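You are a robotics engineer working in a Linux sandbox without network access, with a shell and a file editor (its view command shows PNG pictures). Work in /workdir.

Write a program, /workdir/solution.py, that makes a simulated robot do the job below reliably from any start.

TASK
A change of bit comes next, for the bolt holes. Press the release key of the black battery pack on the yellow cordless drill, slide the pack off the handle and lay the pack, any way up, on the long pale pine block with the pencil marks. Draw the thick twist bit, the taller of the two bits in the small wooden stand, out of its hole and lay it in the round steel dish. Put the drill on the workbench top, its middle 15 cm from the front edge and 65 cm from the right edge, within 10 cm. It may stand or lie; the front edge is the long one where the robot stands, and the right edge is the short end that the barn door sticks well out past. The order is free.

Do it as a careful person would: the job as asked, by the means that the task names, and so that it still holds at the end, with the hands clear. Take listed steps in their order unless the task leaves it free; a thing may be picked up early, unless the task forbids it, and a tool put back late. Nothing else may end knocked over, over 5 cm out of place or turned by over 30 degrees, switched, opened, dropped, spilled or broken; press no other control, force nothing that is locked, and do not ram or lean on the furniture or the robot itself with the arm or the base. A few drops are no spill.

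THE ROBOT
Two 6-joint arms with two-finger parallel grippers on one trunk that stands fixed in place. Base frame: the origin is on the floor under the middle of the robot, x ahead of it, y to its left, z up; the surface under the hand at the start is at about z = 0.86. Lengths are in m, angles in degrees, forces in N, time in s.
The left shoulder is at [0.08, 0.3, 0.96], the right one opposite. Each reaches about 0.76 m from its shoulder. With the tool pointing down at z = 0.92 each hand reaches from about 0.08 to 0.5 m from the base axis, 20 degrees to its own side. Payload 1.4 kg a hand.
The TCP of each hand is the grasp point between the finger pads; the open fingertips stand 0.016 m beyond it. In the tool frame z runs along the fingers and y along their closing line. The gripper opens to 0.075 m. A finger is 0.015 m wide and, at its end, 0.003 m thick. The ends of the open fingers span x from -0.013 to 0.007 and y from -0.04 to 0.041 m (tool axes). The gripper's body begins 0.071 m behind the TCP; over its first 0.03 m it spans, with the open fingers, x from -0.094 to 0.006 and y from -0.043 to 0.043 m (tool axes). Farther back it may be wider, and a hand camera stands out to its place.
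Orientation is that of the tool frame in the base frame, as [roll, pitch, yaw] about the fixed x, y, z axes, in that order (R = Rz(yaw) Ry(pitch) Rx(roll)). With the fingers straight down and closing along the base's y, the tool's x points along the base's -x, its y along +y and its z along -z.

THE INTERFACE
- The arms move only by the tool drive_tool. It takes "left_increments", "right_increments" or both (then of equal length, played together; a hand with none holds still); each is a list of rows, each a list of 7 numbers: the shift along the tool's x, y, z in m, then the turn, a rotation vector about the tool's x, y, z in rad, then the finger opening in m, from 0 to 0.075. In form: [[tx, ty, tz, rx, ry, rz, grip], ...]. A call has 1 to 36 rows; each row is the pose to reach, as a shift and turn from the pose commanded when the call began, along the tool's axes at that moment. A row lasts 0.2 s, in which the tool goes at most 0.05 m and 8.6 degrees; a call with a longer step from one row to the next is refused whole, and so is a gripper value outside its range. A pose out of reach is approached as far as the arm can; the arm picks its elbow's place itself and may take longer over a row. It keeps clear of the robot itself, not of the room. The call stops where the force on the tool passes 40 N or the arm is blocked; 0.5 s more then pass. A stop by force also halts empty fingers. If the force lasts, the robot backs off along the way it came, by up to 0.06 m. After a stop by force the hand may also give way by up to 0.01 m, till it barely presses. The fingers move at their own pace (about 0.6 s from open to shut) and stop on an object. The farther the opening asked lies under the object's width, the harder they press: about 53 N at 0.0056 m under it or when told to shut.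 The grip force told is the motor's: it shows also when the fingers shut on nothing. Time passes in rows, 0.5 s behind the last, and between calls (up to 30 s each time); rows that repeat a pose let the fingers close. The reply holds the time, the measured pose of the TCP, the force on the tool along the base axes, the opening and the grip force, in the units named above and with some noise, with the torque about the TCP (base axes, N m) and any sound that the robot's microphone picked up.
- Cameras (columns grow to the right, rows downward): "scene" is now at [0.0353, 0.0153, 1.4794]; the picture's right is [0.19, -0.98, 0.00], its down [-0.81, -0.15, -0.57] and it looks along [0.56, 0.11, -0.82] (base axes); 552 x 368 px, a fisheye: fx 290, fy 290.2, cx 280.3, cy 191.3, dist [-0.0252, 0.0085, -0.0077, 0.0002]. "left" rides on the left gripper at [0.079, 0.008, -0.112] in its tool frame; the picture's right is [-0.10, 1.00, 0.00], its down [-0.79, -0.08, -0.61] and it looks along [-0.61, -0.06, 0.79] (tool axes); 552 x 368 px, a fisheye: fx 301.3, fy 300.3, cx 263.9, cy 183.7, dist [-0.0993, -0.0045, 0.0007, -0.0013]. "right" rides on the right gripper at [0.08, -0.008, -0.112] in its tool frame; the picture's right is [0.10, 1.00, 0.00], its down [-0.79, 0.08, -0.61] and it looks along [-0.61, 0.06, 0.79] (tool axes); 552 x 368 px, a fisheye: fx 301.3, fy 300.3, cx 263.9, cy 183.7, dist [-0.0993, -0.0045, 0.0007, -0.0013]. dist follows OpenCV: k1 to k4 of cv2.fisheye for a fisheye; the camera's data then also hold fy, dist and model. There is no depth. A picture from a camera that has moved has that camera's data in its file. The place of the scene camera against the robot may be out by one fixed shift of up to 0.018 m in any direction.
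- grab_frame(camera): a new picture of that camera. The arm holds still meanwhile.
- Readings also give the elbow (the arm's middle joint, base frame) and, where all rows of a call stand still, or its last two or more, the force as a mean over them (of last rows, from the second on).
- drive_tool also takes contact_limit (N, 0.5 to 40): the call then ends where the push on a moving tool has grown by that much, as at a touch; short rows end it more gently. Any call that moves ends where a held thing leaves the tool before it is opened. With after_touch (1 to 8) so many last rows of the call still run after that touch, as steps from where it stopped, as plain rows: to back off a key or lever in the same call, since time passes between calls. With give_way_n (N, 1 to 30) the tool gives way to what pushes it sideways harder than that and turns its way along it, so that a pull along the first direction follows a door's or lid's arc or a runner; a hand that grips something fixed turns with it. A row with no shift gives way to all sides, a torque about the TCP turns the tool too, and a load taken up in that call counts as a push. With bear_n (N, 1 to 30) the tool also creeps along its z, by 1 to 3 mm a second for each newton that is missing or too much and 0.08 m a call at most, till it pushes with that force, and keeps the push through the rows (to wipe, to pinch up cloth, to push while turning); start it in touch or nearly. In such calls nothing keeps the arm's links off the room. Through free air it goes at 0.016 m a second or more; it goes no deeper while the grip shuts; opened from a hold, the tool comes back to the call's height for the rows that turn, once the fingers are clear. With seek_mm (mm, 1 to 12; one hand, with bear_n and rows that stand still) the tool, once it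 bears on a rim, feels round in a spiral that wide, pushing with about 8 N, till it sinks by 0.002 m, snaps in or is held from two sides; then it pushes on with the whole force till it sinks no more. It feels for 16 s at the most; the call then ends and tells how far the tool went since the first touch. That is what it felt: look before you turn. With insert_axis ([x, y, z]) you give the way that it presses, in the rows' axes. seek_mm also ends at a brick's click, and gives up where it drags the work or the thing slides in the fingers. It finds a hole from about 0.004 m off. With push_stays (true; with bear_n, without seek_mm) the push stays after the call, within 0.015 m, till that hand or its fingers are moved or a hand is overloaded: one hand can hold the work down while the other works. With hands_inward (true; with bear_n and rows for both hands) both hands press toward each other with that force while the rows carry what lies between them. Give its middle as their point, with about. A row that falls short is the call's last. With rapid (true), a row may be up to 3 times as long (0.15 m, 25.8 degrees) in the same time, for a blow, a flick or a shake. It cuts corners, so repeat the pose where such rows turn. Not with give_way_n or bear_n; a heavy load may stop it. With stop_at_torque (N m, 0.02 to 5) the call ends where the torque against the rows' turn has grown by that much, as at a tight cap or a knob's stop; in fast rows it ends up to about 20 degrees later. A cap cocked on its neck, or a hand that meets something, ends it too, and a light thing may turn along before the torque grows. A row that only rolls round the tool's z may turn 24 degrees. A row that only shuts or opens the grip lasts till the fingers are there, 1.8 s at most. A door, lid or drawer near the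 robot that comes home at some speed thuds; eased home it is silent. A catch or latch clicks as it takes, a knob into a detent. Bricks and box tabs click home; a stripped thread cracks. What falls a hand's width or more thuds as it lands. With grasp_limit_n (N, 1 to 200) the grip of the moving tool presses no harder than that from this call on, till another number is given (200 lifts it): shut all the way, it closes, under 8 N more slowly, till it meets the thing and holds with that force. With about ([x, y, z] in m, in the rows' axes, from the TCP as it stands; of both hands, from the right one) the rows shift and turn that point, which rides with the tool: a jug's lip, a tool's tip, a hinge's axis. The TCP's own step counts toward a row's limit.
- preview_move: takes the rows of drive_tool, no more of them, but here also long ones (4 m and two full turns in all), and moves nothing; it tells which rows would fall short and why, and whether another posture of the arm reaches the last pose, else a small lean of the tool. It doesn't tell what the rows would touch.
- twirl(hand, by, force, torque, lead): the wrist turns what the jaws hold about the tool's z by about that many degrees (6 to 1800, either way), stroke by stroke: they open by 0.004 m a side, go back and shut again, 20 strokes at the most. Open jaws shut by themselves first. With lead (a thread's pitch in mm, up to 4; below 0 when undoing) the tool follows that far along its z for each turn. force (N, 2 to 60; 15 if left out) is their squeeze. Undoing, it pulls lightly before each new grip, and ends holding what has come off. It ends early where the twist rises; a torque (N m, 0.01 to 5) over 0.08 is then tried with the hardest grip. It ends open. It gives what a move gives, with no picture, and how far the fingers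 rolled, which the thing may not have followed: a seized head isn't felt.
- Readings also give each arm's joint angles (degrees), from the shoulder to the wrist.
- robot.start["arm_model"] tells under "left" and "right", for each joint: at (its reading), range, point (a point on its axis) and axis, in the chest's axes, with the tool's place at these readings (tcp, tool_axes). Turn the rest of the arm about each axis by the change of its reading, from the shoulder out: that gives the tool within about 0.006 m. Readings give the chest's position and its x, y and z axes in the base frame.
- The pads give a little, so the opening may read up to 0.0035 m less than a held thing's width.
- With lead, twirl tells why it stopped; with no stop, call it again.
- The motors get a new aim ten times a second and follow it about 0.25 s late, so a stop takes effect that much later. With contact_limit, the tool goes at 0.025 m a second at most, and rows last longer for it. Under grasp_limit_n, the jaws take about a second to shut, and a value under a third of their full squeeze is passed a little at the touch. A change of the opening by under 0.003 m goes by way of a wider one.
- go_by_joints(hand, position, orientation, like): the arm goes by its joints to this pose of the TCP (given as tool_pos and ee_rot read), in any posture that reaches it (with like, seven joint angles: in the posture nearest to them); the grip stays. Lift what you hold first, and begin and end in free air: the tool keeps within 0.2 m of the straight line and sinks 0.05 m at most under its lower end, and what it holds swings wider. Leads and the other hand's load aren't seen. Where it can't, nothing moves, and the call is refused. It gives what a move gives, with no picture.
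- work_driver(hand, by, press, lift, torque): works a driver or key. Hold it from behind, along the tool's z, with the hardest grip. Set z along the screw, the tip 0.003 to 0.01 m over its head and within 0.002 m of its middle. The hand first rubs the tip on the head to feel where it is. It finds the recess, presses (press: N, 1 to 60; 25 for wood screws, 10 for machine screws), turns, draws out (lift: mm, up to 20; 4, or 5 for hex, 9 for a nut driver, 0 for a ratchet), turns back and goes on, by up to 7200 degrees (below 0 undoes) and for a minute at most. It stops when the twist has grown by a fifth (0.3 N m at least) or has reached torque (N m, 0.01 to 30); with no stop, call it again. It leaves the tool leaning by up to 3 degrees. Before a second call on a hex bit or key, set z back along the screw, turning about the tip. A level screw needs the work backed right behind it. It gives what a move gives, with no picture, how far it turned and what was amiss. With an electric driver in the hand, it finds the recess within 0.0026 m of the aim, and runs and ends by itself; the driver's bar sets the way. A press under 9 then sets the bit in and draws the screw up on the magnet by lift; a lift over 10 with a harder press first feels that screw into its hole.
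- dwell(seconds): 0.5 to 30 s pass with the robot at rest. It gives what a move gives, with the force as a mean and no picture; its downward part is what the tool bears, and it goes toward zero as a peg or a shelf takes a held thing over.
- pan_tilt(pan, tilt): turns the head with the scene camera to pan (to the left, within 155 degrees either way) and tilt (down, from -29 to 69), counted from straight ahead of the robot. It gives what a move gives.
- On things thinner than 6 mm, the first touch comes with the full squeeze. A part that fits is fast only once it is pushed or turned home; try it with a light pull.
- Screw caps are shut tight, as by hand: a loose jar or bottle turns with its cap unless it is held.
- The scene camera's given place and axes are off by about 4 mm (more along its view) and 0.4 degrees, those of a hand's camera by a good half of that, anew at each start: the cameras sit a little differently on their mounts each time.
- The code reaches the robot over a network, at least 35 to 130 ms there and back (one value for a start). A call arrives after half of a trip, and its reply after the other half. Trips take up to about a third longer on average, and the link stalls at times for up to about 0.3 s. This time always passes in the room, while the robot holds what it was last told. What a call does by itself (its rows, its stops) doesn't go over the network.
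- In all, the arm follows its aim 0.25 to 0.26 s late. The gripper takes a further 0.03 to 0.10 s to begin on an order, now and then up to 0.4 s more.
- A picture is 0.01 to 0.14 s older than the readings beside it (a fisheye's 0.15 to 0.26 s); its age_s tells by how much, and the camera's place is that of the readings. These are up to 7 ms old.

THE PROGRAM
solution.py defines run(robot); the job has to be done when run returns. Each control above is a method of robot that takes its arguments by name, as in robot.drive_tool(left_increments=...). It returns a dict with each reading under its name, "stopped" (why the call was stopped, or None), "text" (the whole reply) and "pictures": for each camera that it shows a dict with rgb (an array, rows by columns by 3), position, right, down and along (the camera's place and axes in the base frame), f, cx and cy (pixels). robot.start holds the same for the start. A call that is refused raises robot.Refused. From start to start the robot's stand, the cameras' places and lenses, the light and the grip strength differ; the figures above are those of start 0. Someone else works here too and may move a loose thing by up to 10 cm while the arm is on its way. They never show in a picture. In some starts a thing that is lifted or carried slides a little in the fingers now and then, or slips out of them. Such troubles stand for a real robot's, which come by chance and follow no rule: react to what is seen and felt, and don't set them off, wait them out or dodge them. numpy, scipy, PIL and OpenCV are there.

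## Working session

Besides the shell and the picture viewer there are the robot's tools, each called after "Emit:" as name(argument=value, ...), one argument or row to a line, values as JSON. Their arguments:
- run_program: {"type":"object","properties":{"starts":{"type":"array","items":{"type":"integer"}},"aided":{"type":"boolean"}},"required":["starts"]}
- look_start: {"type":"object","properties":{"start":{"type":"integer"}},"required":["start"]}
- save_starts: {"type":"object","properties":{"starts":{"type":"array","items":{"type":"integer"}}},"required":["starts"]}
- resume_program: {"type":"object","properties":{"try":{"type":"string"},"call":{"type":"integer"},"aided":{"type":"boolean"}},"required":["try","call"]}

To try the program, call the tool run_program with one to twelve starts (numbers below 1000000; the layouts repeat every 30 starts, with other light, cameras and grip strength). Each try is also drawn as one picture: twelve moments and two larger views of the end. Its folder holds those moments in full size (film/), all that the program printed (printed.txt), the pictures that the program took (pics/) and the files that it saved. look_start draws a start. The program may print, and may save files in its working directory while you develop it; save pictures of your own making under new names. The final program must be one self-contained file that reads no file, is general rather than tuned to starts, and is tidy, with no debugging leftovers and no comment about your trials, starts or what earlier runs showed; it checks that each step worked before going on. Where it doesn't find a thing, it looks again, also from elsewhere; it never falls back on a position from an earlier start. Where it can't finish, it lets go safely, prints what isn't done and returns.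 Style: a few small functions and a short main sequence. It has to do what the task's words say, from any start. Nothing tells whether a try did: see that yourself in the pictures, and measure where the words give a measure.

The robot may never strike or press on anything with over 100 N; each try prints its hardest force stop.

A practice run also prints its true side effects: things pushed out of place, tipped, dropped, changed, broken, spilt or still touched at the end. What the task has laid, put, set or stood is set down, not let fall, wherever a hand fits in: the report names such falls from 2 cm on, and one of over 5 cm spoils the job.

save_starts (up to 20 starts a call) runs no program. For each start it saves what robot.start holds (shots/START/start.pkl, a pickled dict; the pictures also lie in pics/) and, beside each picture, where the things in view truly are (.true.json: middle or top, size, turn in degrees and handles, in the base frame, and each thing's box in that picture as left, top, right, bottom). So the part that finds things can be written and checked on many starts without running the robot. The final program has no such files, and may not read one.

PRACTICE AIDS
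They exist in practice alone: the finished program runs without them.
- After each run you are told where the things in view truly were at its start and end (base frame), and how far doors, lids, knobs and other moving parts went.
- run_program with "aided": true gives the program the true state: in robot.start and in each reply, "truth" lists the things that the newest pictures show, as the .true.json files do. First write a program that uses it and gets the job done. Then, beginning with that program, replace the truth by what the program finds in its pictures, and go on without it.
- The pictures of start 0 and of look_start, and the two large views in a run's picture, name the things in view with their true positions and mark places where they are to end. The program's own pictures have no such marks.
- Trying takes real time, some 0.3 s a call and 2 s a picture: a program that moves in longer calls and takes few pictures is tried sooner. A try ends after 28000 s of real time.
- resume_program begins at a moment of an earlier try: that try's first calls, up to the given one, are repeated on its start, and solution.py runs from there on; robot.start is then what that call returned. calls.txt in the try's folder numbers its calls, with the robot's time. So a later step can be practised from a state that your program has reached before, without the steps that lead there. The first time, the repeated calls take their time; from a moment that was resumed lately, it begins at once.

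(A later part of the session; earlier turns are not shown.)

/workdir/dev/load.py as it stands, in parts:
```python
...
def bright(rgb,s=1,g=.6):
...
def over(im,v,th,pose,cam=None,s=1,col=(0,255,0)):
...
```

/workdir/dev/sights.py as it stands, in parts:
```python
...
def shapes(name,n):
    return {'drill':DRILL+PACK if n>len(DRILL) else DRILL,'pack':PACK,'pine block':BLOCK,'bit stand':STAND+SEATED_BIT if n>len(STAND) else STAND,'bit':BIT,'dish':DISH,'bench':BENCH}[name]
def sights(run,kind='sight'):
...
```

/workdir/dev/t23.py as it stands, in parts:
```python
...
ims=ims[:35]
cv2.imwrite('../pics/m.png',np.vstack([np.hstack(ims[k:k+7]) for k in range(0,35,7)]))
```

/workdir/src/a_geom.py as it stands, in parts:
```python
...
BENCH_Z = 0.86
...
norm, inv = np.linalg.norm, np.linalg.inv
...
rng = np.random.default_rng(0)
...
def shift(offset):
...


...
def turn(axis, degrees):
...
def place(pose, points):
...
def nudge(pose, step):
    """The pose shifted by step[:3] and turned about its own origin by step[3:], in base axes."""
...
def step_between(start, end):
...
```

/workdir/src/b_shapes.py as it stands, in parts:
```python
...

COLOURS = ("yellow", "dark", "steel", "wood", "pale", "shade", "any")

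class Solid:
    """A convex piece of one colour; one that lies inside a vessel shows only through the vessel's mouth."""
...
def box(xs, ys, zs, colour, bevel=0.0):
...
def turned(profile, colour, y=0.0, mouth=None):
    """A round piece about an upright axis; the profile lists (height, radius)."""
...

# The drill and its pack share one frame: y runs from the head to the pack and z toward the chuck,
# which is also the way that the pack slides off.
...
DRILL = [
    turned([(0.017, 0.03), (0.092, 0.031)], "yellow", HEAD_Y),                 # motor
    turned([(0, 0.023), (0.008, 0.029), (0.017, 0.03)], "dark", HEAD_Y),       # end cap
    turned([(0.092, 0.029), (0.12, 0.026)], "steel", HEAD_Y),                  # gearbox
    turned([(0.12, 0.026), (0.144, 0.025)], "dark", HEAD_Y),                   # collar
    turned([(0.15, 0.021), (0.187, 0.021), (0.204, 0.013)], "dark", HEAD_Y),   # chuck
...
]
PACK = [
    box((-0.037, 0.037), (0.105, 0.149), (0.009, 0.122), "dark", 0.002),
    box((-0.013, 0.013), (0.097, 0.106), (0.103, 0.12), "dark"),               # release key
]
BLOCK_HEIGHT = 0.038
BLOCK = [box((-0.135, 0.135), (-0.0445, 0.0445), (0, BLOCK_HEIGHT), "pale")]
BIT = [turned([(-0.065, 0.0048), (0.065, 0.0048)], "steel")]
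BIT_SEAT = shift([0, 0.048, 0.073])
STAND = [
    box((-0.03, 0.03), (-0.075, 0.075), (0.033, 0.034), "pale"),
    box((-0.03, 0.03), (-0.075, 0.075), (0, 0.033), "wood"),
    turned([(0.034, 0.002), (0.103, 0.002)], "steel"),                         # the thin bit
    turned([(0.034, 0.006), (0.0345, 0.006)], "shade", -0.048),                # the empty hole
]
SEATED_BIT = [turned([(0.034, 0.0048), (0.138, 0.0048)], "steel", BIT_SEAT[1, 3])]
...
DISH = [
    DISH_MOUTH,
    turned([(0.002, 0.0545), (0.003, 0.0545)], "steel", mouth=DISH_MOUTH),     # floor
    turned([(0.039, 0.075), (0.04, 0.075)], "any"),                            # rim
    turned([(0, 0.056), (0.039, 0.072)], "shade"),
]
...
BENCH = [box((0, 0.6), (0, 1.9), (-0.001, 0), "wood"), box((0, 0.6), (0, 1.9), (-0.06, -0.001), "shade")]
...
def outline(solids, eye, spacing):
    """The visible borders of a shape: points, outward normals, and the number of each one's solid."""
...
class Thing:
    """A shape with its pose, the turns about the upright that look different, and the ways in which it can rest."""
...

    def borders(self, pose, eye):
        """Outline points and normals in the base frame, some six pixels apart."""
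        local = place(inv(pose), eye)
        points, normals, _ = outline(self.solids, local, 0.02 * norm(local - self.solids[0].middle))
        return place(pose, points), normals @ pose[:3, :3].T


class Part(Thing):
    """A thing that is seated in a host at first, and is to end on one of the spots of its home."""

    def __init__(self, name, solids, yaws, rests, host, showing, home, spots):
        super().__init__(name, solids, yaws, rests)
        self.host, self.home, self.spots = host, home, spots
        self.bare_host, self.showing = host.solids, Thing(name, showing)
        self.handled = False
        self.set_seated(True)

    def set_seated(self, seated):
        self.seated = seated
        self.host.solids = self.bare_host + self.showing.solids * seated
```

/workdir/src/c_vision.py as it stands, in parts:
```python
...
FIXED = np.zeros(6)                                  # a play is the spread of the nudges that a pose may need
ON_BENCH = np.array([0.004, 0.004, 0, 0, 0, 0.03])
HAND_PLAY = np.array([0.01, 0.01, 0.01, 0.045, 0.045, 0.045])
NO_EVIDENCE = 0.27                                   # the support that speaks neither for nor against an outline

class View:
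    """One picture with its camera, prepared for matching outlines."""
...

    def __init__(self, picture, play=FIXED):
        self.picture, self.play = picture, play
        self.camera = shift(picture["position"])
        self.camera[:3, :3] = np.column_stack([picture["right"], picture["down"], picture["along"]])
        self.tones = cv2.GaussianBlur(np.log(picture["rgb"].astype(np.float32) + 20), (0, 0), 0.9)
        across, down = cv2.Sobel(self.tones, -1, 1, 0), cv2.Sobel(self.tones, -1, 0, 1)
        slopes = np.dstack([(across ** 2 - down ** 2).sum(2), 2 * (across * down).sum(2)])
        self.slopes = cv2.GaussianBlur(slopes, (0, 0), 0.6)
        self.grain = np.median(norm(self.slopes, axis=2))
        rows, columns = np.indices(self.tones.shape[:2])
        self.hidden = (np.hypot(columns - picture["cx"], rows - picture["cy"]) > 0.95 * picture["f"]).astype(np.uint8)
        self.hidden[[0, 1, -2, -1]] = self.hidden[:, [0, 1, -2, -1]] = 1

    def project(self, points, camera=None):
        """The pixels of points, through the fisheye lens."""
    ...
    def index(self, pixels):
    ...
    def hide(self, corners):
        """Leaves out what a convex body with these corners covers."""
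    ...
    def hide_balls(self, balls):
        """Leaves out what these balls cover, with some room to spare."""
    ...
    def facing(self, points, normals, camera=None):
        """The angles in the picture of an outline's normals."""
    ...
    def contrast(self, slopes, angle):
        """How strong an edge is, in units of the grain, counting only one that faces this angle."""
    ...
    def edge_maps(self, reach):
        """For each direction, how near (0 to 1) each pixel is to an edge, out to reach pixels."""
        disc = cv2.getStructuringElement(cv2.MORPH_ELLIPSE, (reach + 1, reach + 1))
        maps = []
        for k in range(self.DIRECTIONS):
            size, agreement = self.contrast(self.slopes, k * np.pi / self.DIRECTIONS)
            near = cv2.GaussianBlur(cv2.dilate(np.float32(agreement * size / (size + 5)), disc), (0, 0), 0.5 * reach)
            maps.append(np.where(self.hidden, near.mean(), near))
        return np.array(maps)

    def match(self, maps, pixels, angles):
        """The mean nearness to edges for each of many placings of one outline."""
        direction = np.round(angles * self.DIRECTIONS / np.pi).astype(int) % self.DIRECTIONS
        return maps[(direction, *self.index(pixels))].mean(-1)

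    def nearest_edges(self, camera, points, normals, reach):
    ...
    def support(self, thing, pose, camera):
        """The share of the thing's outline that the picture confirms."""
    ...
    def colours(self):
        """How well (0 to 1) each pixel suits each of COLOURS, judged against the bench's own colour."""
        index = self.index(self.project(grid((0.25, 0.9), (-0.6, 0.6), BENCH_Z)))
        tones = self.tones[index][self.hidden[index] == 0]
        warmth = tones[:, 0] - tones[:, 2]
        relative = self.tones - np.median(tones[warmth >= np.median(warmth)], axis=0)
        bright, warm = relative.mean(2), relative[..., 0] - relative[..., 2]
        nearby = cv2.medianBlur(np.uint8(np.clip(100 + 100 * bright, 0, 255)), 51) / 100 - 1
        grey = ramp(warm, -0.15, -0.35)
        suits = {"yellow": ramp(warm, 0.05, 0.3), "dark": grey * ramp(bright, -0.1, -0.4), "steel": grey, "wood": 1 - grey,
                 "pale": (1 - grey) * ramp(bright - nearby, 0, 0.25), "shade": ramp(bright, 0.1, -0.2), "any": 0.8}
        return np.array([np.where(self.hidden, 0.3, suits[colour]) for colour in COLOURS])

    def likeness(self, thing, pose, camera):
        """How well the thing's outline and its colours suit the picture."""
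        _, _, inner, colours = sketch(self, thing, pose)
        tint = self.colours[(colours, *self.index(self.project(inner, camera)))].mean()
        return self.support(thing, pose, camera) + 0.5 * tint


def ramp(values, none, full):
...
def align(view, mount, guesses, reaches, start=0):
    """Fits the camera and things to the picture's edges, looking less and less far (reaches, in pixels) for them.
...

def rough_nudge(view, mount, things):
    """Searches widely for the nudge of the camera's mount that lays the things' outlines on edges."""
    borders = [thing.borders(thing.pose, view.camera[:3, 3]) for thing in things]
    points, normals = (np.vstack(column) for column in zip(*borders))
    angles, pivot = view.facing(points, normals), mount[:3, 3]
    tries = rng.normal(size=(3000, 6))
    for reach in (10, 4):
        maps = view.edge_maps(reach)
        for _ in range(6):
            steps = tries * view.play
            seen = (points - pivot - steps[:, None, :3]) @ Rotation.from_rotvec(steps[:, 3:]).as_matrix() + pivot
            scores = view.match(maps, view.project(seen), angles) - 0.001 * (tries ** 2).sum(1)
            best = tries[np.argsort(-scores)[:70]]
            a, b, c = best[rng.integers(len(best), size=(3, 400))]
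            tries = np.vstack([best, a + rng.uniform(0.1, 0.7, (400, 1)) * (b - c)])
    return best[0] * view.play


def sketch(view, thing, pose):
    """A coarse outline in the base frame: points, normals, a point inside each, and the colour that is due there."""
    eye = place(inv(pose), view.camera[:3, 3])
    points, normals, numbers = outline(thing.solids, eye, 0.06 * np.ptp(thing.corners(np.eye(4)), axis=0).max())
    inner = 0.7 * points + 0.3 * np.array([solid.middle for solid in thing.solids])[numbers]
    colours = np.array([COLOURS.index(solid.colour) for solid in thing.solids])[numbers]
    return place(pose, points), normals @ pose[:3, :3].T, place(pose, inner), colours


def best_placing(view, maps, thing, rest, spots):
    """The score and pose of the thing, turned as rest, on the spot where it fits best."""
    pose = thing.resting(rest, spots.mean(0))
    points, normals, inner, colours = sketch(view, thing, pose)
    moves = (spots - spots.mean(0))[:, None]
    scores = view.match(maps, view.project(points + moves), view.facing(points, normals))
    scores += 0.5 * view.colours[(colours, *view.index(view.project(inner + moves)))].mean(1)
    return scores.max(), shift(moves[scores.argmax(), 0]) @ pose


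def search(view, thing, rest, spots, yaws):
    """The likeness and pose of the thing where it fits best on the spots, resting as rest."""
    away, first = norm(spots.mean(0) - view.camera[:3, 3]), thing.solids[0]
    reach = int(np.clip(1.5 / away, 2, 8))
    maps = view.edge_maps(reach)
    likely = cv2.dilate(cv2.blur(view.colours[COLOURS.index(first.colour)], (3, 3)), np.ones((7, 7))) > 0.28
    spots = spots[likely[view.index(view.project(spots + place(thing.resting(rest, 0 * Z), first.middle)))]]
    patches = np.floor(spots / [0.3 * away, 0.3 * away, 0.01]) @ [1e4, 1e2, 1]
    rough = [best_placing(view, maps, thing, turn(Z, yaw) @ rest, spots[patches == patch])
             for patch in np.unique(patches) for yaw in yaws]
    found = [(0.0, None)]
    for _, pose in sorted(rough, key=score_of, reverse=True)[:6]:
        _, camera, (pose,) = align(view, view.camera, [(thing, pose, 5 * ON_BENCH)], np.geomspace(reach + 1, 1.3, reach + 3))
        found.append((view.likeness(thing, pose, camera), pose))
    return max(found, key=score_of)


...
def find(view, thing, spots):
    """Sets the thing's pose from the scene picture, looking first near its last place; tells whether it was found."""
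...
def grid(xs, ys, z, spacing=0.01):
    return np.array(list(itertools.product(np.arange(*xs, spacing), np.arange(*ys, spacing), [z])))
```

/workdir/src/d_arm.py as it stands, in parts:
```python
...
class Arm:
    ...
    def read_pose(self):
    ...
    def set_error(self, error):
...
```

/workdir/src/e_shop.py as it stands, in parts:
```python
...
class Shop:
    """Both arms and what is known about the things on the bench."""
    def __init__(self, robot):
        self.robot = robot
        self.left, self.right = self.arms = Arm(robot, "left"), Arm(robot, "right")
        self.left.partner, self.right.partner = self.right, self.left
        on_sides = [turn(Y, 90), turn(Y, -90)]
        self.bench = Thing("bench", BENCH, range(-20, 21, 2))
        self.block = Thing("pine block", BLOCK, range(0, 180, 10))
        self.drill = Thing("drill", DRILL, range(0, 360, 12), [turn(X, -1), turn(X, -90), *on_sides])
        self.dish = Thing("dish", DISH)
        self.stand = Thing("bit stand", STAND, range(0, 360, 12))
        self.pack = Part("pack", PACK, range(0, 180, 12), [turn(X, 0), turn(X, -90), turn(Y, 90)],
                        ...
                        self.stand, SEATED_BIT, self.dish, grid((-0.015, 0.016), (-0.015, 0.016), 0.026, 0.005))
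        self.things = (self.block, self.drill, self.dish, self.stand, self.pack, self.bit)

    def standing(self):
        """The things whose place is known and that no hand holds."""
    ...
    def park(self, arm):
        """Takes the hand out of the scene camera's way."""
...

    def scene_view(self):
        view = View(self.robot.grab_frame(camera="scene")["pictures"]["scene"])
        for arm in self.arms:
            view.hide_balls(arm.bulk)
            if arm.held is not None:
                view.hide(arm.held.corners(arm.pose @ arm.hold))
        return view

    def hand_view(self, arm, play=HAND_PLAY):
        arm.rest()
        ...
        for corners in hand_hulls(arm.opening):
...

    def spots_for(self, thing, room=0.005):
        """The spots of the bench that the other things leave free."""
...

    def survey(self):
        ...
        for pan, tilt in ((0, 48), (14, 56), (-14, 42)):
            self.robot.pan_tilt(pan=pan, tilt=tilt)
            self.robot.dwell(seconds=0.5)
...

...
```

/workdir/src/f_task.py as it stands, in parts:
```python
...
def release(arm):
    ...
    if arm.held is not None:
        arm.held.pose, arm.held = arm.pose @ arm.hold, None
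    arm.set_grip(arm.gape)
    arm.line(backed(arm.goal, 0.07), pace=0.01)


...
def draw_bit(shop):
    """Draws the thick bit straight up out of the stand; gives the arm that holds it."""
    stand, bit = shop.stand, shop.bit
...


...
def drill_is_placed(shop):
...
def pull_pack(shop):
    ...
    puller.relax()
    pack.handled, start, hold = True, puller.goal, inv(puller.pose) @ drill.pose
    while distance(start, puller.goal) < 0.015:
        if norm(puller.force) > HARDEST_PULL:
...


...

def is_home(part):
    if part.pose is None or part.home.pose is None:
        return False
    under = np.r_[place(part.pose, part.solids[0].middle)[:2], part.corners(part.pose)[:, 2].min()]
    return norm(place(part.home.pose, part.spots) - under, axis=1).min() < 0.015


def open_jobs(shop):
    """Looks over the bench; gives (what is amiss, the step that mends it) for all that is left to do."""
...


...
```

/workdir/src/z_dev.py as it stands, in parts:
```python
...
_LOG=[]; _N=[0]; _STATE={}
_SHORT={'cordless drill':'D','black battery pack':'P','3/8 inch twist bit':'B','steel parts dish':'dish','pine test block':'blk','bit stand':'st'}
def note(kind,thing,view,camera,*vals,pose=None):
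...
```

View /workdir/pics/m.png

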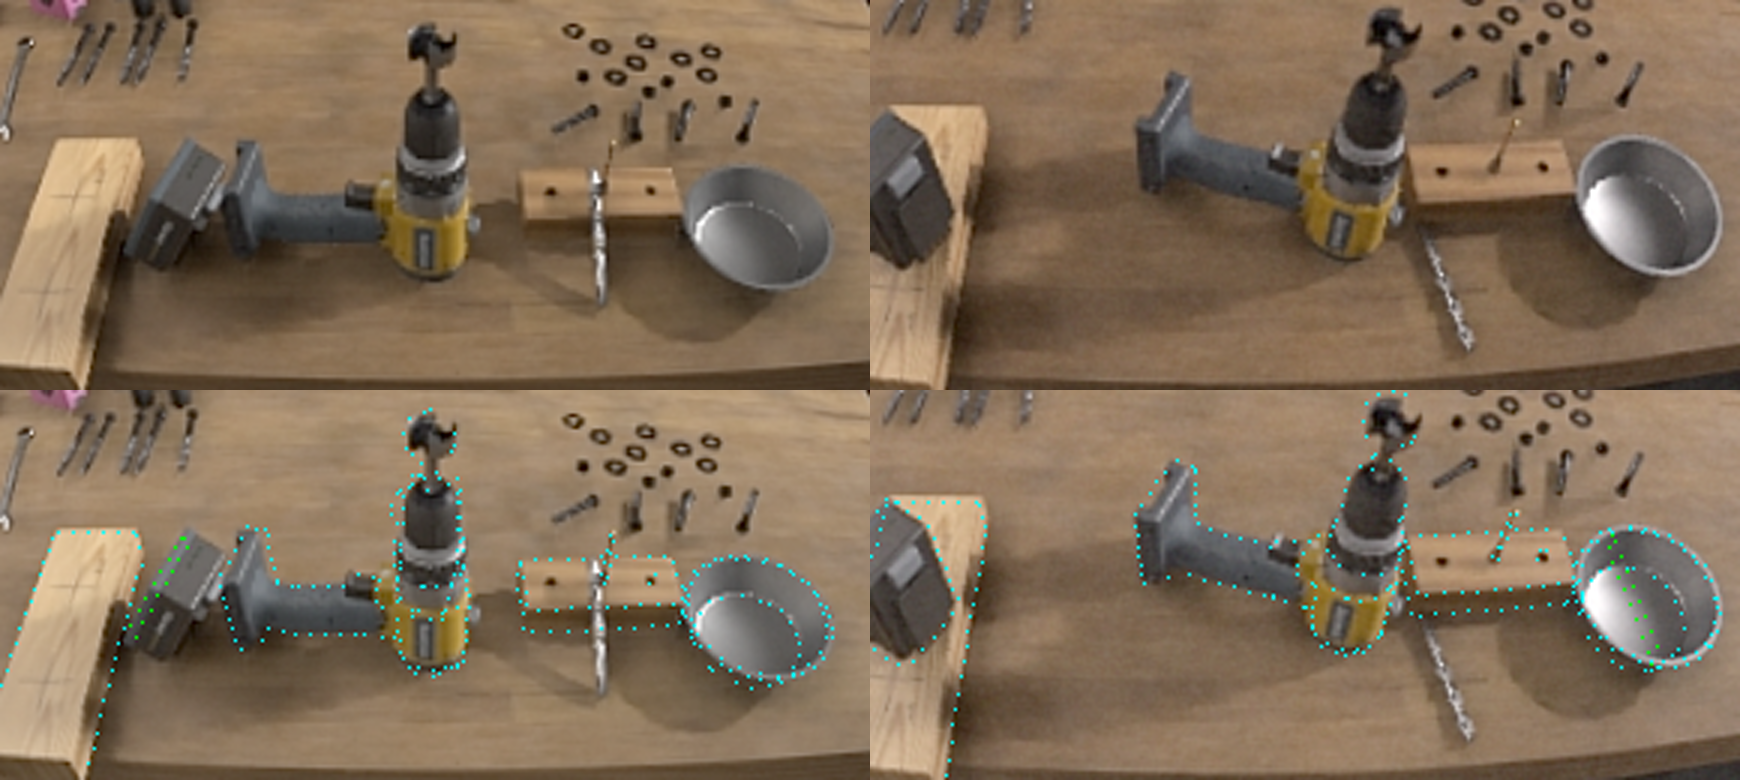

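```bash
cd /workdir && grep -h -A12 '"black battery pack"' shots/0/pics/*scene*.true.json | tr -d ' \n' | cut -c1-300; echo; python3 - <<'EOF'
p='src/b_shapes.py'; s=open(p).read()
s=s.replace('"shade", "any")','"shade", "new", "any")')
a=s.index('PACK = ['); b=s.index('BLOCK_HEIGHT =')
s=s[:a]+'''PACK = [
    box((-0.037, 0.037), (-0.022, 0.022), (-0.0565, 0.0565), "dark", 0.002),
    box((-0.013, 0.013), (-0.03, -0.021), (0.0375, 0.0545), "dark"),           # release key
]
PACK_SEAT = shift([0, 0.127, 0.0655])
SEATED_PACK = [Solid(place(PACK_SEAT, solid.corners), "dark") for solid in PACK]
'''+s[b:]
s=s.replace('BIT = [turned([(-0.065, 0.0048), (0.065, 0.0048)], "steel")]','BIT = [turned([(-0.065, 0.0048), (0.065, 0.0048)], "new")]')
s=s.replace("# The drill and its pack share one frame: y runs","# In the drill's frame y runs")
a=s.index('class Part(')
s=s[:a]+'''class Part(Thing):
    """A thing that is seated in a host at first, and is to end in or on its home, at the given level."""

    def __init__(self, name, solids, yaws, rests, host, showing, home, level):
        super().__init__(name, solids, yaws, rests)
        self.host, self.home, self.level = host, home, level
        self.bare_host, self.showing = host.solids, Thing(name, showing)
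        self.handled = self.laid = False
        self.set_seated(True)

    def set_seated(self, seated):
        self.seated = seated
        self.host.solids = self.bare_host + self.showing.solids * seated
'''
s=s.replace('''    def borders(self, pose, eye):''','''    def is_under(self, points):
        """Whether these points lie over the thing's first solid, by 1 cm or more."""
        first = self.solids[0]
        sides = ConvexHull(place(self.pose, first.corners)[:, :2]).equations
        return (points[..., :2] @ sides[:, :2].T + sides[:, 2]).max(-1) < -0.01

    def borders(self, pose, eye):''')
open(p,'w').write(s)

p='src/c_vision.py'; s=open(p).read()
s=s.replace('''    def __init__(self, picture, play=FIXED):
        self.picture, self.play = picture, play
''','''    def __init__(self, picture, play=FIXED, earlier=None):
        self.picture, self.play, self.earlier, self.maps = picture, play, earlier, {}
''')
s=s.replace('''        disc = cv2.getStructuringElement(cv2.MORPH_ELLIPSE, (reach + 1, reach + 1))
        maps = []
        for k in range(self.DIRECTIONS):
            size, agreement = self.contrast(self.slopes, k * np.pi / self.DIRECTIONS)
            near = cv2.GaussianBlur(cv2.dilate(np.float32(agreement * size / (size + 5)), disc), (0, 0), 0.5 * reach)
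            maps.append(np.where(self.hidden, near.mean(), near))
        return np.array(maps)

    def match(self, maps, pixels, angles):
        """The mean nearness to edges for each of many placings of one outline."""
        direction = np.round(angles * self.DIRECTIONS / np.pi).astype(int) % self.DIRECTIONS
        return maps[(direction, *self.index(pixels))].mean(-1)
''','''        disc = cv2.getStructuringElement(cv2.MORPH_ELLIPSE, (reach + 1, reach + 1))
        for k in range(self.DIRECTIONS):
            size, agreement = self.contrast(self.slopes, k * np.pi / self.DIRECTIONS)
            near = cv2.GaussianBlur(cv2.dilate(np.float32(agreement * size / (size + 5)), disc), (0, 0), 0.5 * reach)
            yield np.where(self.hidden, near.mean(), near)

    def match(self, points, angles, reach):
        """The mean nearness to edges for each of many placings of one outline."""
        if reach not in self.maps:
            self.maps[reach] = np.array(list(self.edge_maps(reach)))
        direction = np.round(angles * self.DIRECTIONS / np.pi).astype(int) % self.DIRECTIONS
        return self.maps[reach][(direction, *self.index(self.project(points)))].mean(-1)
''')
s=s.replace('''"shade": ramp(bright, 0.1, -0.2), "any": 0.8}''','''"shade": ramp(bright, 0.1, -0.2),
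                 "new": grey if self.earlier is None else self.new_steel(), "any": 0.8}''')
s=s.replace('''    def likeness(self, thing, pose, camera):
        """How well the thing's outline and its colours suit the picture."""
        _, _, inner, colours = sketch(self, thing, pose)
        tint = self.colours[(colours, *self.index(self.project(inner, camera)))].mean()
        return self.support(thing, pose, camera) + 0.5 * tint
''','''    def new_steel(self):
        """Where wood has turned grey since the earlier picture, or something grey has changed."""
        spots, former = grid((0.2, 1), (-0.8, 0.7), BENCH_Z, 0.0015), self.tones.copy()
        former[self.index(self.project(spots))] = self.earlier.tones[self.earlier.index(self.earlier.project(spots))]
        warmth, change = former[..., 0] - former[..., 2], self.tones - former
        was_grey = warmth < np.quantile(warmth, 0.85) - 0.25
        return np.where(was_grey, ramp(np.abs(change.mean(2)), 0.08, 0.2), ramp(change[..., 2] - change[..., 0], 0.08, 0.2))

    def tint(self, inner, colours, camera=None):
        return self.colours[(colours, *self.index(self.project(inner, camera)))].mean(-1)

    def likeness(self, thing, pose, camera):
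        """How well the thing's outline and its colours suit the picture."""
        return self.support(thing, pose, camera) + 0.5 * self.tint(*sketch(self, thing, pose)[2:], camera)
''')
a=s.index('def rough_nudge('); b=s.index('def sketch(')
s=s[:a]+'''def evolve(rate, play):
    """Searches widely for the nudge that rate(nudges, reach) scores highest."""
    tries = rng.normal(size=(3000, 6))
    for reach in [10] * 6 + [4] * 6:
        scores = rate(tries * play, reach) - 0.001 * (tries ** 2).sum(1)
        fittest = tries[np.argsort(-scores)[:70]]
        a, b, c = fittest[rng.integers(len(fittest), size=(3, 400))]
        tries = np.vstack([fittest, a + rng.uniform(0.1, 0.7, (400, 1)) * (b - c)])
    return fittest[0] * play


def nudged(points, pivot, steps):
    """The points after each of many nudges about the pivot."""
    return (points - pivot[:3, 3]) @ Rotation.from_rotvec(-steps[:, 3:]).as_matrix() + pivot[:3, 3] + steps[:, None, :3]


def rough_nudge(view, mount, things):
    """About the nudge of the camera's mount that lays the things' outlines on edges."""
    borders = [thing.borders(thing.pose, view.camera[:3, 3]) for thing in things]
    points, normals = (np.vstack(column) for column in zip(*borders))
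    angles = view.facing(points, normals)
    return -evolve(lambda steps, reach: view.match(nudged(points, mount, steps), angles, reach), view.play)


def refit(near, far, thing, play):
    """The pose near its known one at which the thing best suits a picture from near and one from afar."""
    def rate(view, drawing, steps, reach):
        points, normals, inner, colours = drawing
        return (view.match(nudged(points, thing.pose, steps), view.facing(points, normals), reach)
                + 0.5 * view.tint(nudged(inner, thing.pose, steps), colours))

    close, distant = sketch(near, thing, thing.pose), sketch(far, thing, thing.pose)
    return nudge(thing.pose, evolve(lambda steps, reach: rate(near, close, steps, reach) + 0.5 * rate(far, distant, steps, 3), play))


'''+s[b:]
s=s.replace('def best_placing(view, maps, thing, rest, spots):','def best_placing(view, thing, rest, spots, reach):')
s=s.replace('''    scores = view.match(maps, view.project(points + moves), view.facing(points, normals))
    scores += 0.5 * view.colours[(colours, *view.index(view.project(inner + moves)))].mean(1)
''','''    scores = view.match(points + moves, view.facing(points, normals), reach) + 0.5 * view.tint(inner + moves, colours)
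''')
s=s.replace("    maps = view.edge_maps(reach)\n","").replace("best_placing(view, maps, thing, turn(Z, yaw) @ rest, spots[patches == patch])","best_placing(view, thing, turn(Z, yaw) @ rest, spots[patches == patch], reach)")
s=s.replace("    return np.array(list(itertools.product(np.arange(*xs, spacing), np.arange(*ys, spacing), [z])))","    return np.stack(np.meshgrid(np.arange(*xs, spacing), np.arange(*ys, spacing), z), -1).reshape(-1, 3)")
open(p,'w').write(s)

p='src/e_shop.py'; s=open(p).read()
a=s.index('        on_sides = ['); b=s.index('        self.things =')
s=s[:a]+'''        self.first_view = self.last_view = None
        self.bench = Thing("bench", BENCH, range(-20, 21, 2))
        self.block = Thing("pine block", BLOCK, range(0, 180, 10))
        self.drill = Thing("drill", DRILL, range(0, 360, 12), [turn(X, -1), turn(X, -90), turn(Y, 90), turn(Y, -90)])
        self.dish = Thing("dish", DISH)
        self.stand = Thing("bit stand", STAND, range(0, 360, 12))
        leans = [turn(axis, angle) for axis in (X, Y) for angle in range(-75, 91, 15)]
        self.pack = Part("pack", PACK, range(0, 180, 12), leans, self.drill, SEATED_PACK, self.block, BLOCK_HEIGHT)
        leans = [turn(X, 90 + angle) for angle in (0, 10, -10, 20, -20, 35, -35, 55, -55)]
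        self.bit = Part("thick bit", BIT, range(0, 180, 5), leans, self.stand, SEATED_BIT, self.dish, 0.028)
'''+s[b:]
a=s.index('    def scene_view('); b=s.index('    def hand_view(')
s=s[:a]+'''    def scene_view(self):
        view = View(self.robot.grab_frame(camera="scene")["pictures"]["scene"])
        for arm in self.arms:
            view.hide_balls(arm.bulk)
            if arm.held is not None:
                view.hide(arm.held.corners(arm.pose @ arm.hold))
        return view

'''+s[b:]
a=s.index('    def spots_for(self')
s=s[:a]+'''    def bench_spots(self, spacing=0.01):
        return place(self.bench.pose, grid((0.005, 0.48), (0.005, 1.2), 0, spacing))

    def spots_for(self, thing, room=0.005):
        """The spots of the bench that the other things leave free."""
        spots = self.bench_spots()
        for other in self.standing():
            if other is not thing:
                spots = spots[other.gap(spots + 0.02 * Z) > room]
        return spots

    def survey(self):
        """Finds everything anew with the scene camera, turning the head for another look if something is missing."""
        for arm in self.arms:
            self.park(arm)
        for pan, tilt in ((0, 48), (14, 56), (-14, 42)):
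            self.robot.pan_tilt(pan=pan, tilt=tilt)
            self.robot.dwell(seconds=0.5)
            self.last_view = view = self.scene_view()
            self.first_view = self.first_view or view
            self.pack.pose = self.bit.pose = None
            if self.bench.pose is not None or find(view, self.bench, grid((0.45, 0.85), (0, 0.7), BENCH_Z - 0.06, 0.015)):
                found = [find(view, thing, self.spots_for(thing)) for thing in (self.block, self.drill, self.dish, self.stand)]
                if all(found + [self.is_seated(part) or self.find_loose(part) for part in (self.pack, self.bit)]):
                    return

    def is_seated(self, part):
        view, pose = self.last_view, part.host.pose
        if part.handled:
            note("seat", part.host, view, view.camera, pose is not None and view.likeness(part.showing, pose, view.camera))  # dev
            part.set_seated(not part.laid and pose is not None and view.likeness(part.showing, pose, view.camera) > part.least)
        return part.seated

    def find_loose(self, part):
        """Looks for a part where it was laid, and failing that in every way that it may lie or lean."""
        view = View(self.last_view.picture, earlier=self.first_view)
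        for thing in {self.drill, self.pack, self.dish} & set(self.standing()) - {part.home}:
            for solid in thing.solids:
                view.hide(place(thing.pose, solid.corners))
        low = self.bench_spots(0.007)
        high = low[np.any([thing.is_under(low) for thing in self.standing()], axis=0)] + part.level * Z
        found = [(0.55, None)]
        for rest, spots in itertools.product(sorted(part.rests, key=slant), (high, low)):
            if len(spots) and max(found, key=score_of)[0] < (0.75 if part.laid else np.inf):
                likeness, pose = search(view, part, rest, spots, part.yaws)
                if pose is not None:
                    found.append((likeness - self.oddness(part, pose), pose))
        part.pose = max(found, key=score_of)[1]
        note("find", part, view, view.camera, *sorted(map(score_of, found))[:-4:-1])  # dev
        return part.pose is not None

    def oddness(self, part, pose):
        """How unlikely it is that the part rests like this: inside something, or raised with nothing to bear it."""
        corners = part.corners(pose)
        if self.dish.pose is not None and self.dish.is_under(pose[:3, 3]):
            return 0.1 * slant(pose) + 3 * abs(pose[2, 3] - BENCH_Z - 0.03)
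        points = np.linspace(corners, corners[::-1], 9)
        gap = min((thing.gap(points).min() for thing in self.standing()), default=1)
        raised = slant(pose) > 0.05 or corners[:, 2].min() > BENCH_Z + 0.01
        return 10 * max(-0.005 - gap, 0) + raised * (0.05 + 10 * max(gap - 0.008, 0))

    def sight(self, arm, thing, play=HAND_PLAY):
        """Learns from the hand's camera where the hand is against the thing; False if the thing is not there."""
        view = self.hand_view(arm, play)
        things = [thing] + [other for other in self.standing() if other is not thing]
        step, camera, poses = align(view, arm.pose, [(each, each.pose, ON_BENCH) for each in things],
                                    np.geomspace(6, 1.3, 10), rough_nudge(view, arm.pose, things))
        if isinstance(thing, Part):
            view.camera = camera
            poses[0] = refit(view, self.last_view, thing, LOOSE_PLAY)
        note("sight", thing, view, camera, view.support(thing, poses[0], camera), step, pose=poses[0])  # dev
        if view.support(thing, poses[0], camera) < NO_EVIDENCE + 0.01:
            return False
        thing.pose = poses[0]
        arm.set_error(step_between(arm.read_pose(), nudge(arm.pose, step)))
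        return True
'''
s=s.replace(" > part.least)"," > 0.36)")
open(p,'w').write(s)
p='src/a_geom.py'; s=open(p).read()
s=s.rstrip()+'''


def slant(pose):
    """The angle between the upright and the nearest of the pose's axes."""
    return np.arccos(min(np.abs(pose[2, :3]).max(), 1))
'''
open(p,'w').write(s)
p='src/c_vision.py'; s=open(p).read()
s=s.replace("NO_EVIDENCE = 0.27 ","LOOSE_PLAY = np.array([0.008, 0.008, 0.008, 0.12, 0.12, 0.12])\nNO_EVIDENCE = 0.27 ")
open(p,'w').write(s)
p='src/b_shapes.py'; s=open(p).read()
s=s.replace("self.bare_host + self.showing.solids * seated","self.bare_host + (self.showing.solids if seated else [])")
open(p,'w').write(s)
p='src/f_task.py'; s=open(p).read()
a=s.index('def is_home('); b=s.index('def open_jobs')
s=s[:a]+'''def is_home(part):
    """Whether the part was laid down by hand, and is seen in or on its home."""
    return part.laid and part.pose is not None and part.home.pose is not None and part.home.is_under(part.pose[:3, 3])


'''+s[b:]
s=s.replace("inv(puller.pose) @ drill.pose\n","inv(puller.pose) @ drill.pose @ PACK_SEAT\n")
s=s.replace("        arm.held.pose, arm.held = arm.pose @ arm.hold, None\n","        arm.held.pose, arm.held.laid, arm.held = arm.pose @ arm.hold, True, None\n")
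open(p,'w').write(s)
EOF
sed -i 's/DRILL+PACK/DRILL+SEATED_PACK/' dev/load.py dev/sights.py; sed -i "s/'bit':BIT,/'bit':BIT,'thick bit':BIT,/" dev/sights.py
cat > dev/t20.py <<'EOF'
from load import *
import load
OUT=[];IMS=[]
def note(kind,thing,view,cam,*vals,**k):
    if isinstance(thing,Part):
        tr=TR.get({'pack':'black battery pack','thick bit':'3/8 inch twist bit'}[thing.name])
        OUT.append(f"{thing.name[-4:]} "+'/'.join(f'{v*100:.0f}' for v in vals)+('' if thing.pose is None else f" d{((thing.pose[:3,3]-tr['centre'])*1000).round().astype(int)} tilt{np.degrees(np.arccos(abs(thing.pose[2,2]))):.0f}/{tr.get('tilt',0):.0f}"))
        u=view.project(np.array(tr['centre'])).astype(int); im=bright(view.picture['rgb'],3)
        if thing.pose is not None: over(im,view,thing,thing.pose,s=3)
        IMS.append(im[3*(u[1]-35):3*(u[1]+35),3*(u[0]-35):3*(u[0]+35)])
    elif kind=='seat': OUT.append(f'seat{vals[0]*100:.0f}')
load.note=note
for run in sys.argv[1:]:
    run,_,sel=run.partition(':')
    L=pickle.load(open(f'../runs/{run}/log.pkl','rb')); TR={}
    class R:
        start=L[0]
        pan_tilt=dwell=staticmethod(lambda **k:None)
        n=0
        @staticmethod
        def grab_frame(**k):
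            R.n+=1
            if R.n>1: raise KeyError
            return e['rep']
    s=Shop(R); pt=False; s.park=lambda a:None; k=-1
    for e in L[1:]:
        for t in (e.get('rep') or {}).get('truth') or []: TR[t['name']]=t
        if e.get('call')=='pan_tilt':
            pt=True
            for a in s.arms: a.reply=e['rep']
        if e.get('call')=='grab_frame' and pt:
            pt=False; t=time.time(); R.n=0; k+=1
            if k and sel and str(k) not in sel.split(','): continue
            s.bit.handled=k>0; s.pack.handled=abs(TR['black battery pack']['centre'][2]-.924)>.002
            s.bit.laid=norm(np.subtract(TR['3/8 inch twist bit']['centre'],TR['steel parts dish']['centre']))<.03; s.pack.laid=TR['black battery pack']['centre'][2]>.95
            try: s.survey()
            except KeyError: OUT.append('AGAIN')
            print(run,k,f'{time.time()-t:.0f}s',' '.join(' '.join(OUT).split()),[int(x) for x in(is_home(s.bit),drill_is_placed(s),is_home(s.pack))]); OUT.clear()
IMS+=[0*IMS[0]]*(-len(IMS)%8)
cv2.imwrite('../pics/m.png',np.vstack([np.hstack(IMS[k:k+8]) for k in range(0,len(IMS),8)]))
EOF
cd dev; python3 t20.py 017_start2:1,4,5 017_start5 016_start1 016_start3
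```

```text
{"time_s":0.0,"things":[{"name":"cordlessdrill","centre":[0.72,0.125,0.918],"size":[0.068,0.21,0.117],"yaw":-180.0,"tilt":1,"foot_top_z":[0.857,0.978],"handles":[[0.72,0.159,0.894]],"box":[250,91,324,133]},{"name":"blackbatterypack","centre":[0.72,0.249,0.924],"size":[0.074,0.052,0.113],"yaw":-180.0

017_start2 0 7s  [0, 0, 0]
017_start2 1 13s seat11 bit 130/124/114 d[-31 0 25] tilt35/66 [0, 0, 0]
017_start2 4 16s seat8 bit 122/111/111 d[-18 -4 10] tilt55/66 [0, 1, 0]
017_start2 5 60s seat32 pack 65/65/63 d[327 81 -4] tilt0/30 seat11 bit 120/117/112 d[-46 -2 10] tilt55/66 [0, 1, 0]
017_start5 0 10s  [0, 0, 0]
017_start5 1 15s seat13 bit 92/92/90 d[-10 10 0] tilt90/90 [0, 0, 0]
017_start5 2 24s seat13 bit 87/83/77 d[-33 5 0] tilt90/90 [0, 1, 0]
017_start5 3 64s seat22 pack 86/86/71 d[-14 7 0] tilt0/1 seat8 bit 87/78/70 d[-33 5 0] tilt90/90 [0, 1, 0]
017_start5 4 13s seat12 pack 91/55 d[-14 7 1] tilt0/1 seat8 bit 86/86/78 d[-33 5 0] tilt90/90 [0, 1, 1]
016_start1 0 10s  [0, 0, 0]
016_start1 1 9s seat16 bit 94/66/64 d[-33 66 26] tilt35/84 [0, 0, 0]
016_start1 2 15s seat17 bit 84/65/59 d[-39 81 26] tilt35/84 [0, 1, 0]
016_start1 3 24s seat18 pack 94/55 d[-1 10 1] tilt0/1 seat12 bit 84/69/62 d[-44 79 26] tilt35/84 [0, 1, 1]
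016_start3 0 14s  [0, 0, 0]
016_start3 1 14s seat17 bit 74/65/61 d[-28 55 23] tilt35/85 [1, 0, 0]
016_start3 2 18s seat17 bit 72/69/66 d[-22 52 23] tilt35/85 [1, 1, 0]
016_start3 3 34s seat21 pack 84/55 d[-7 0 1] tilt0/1 seat17 bit 82/73/59 d[-15 56 23] tilt35/85 [1, 1, 1]
```

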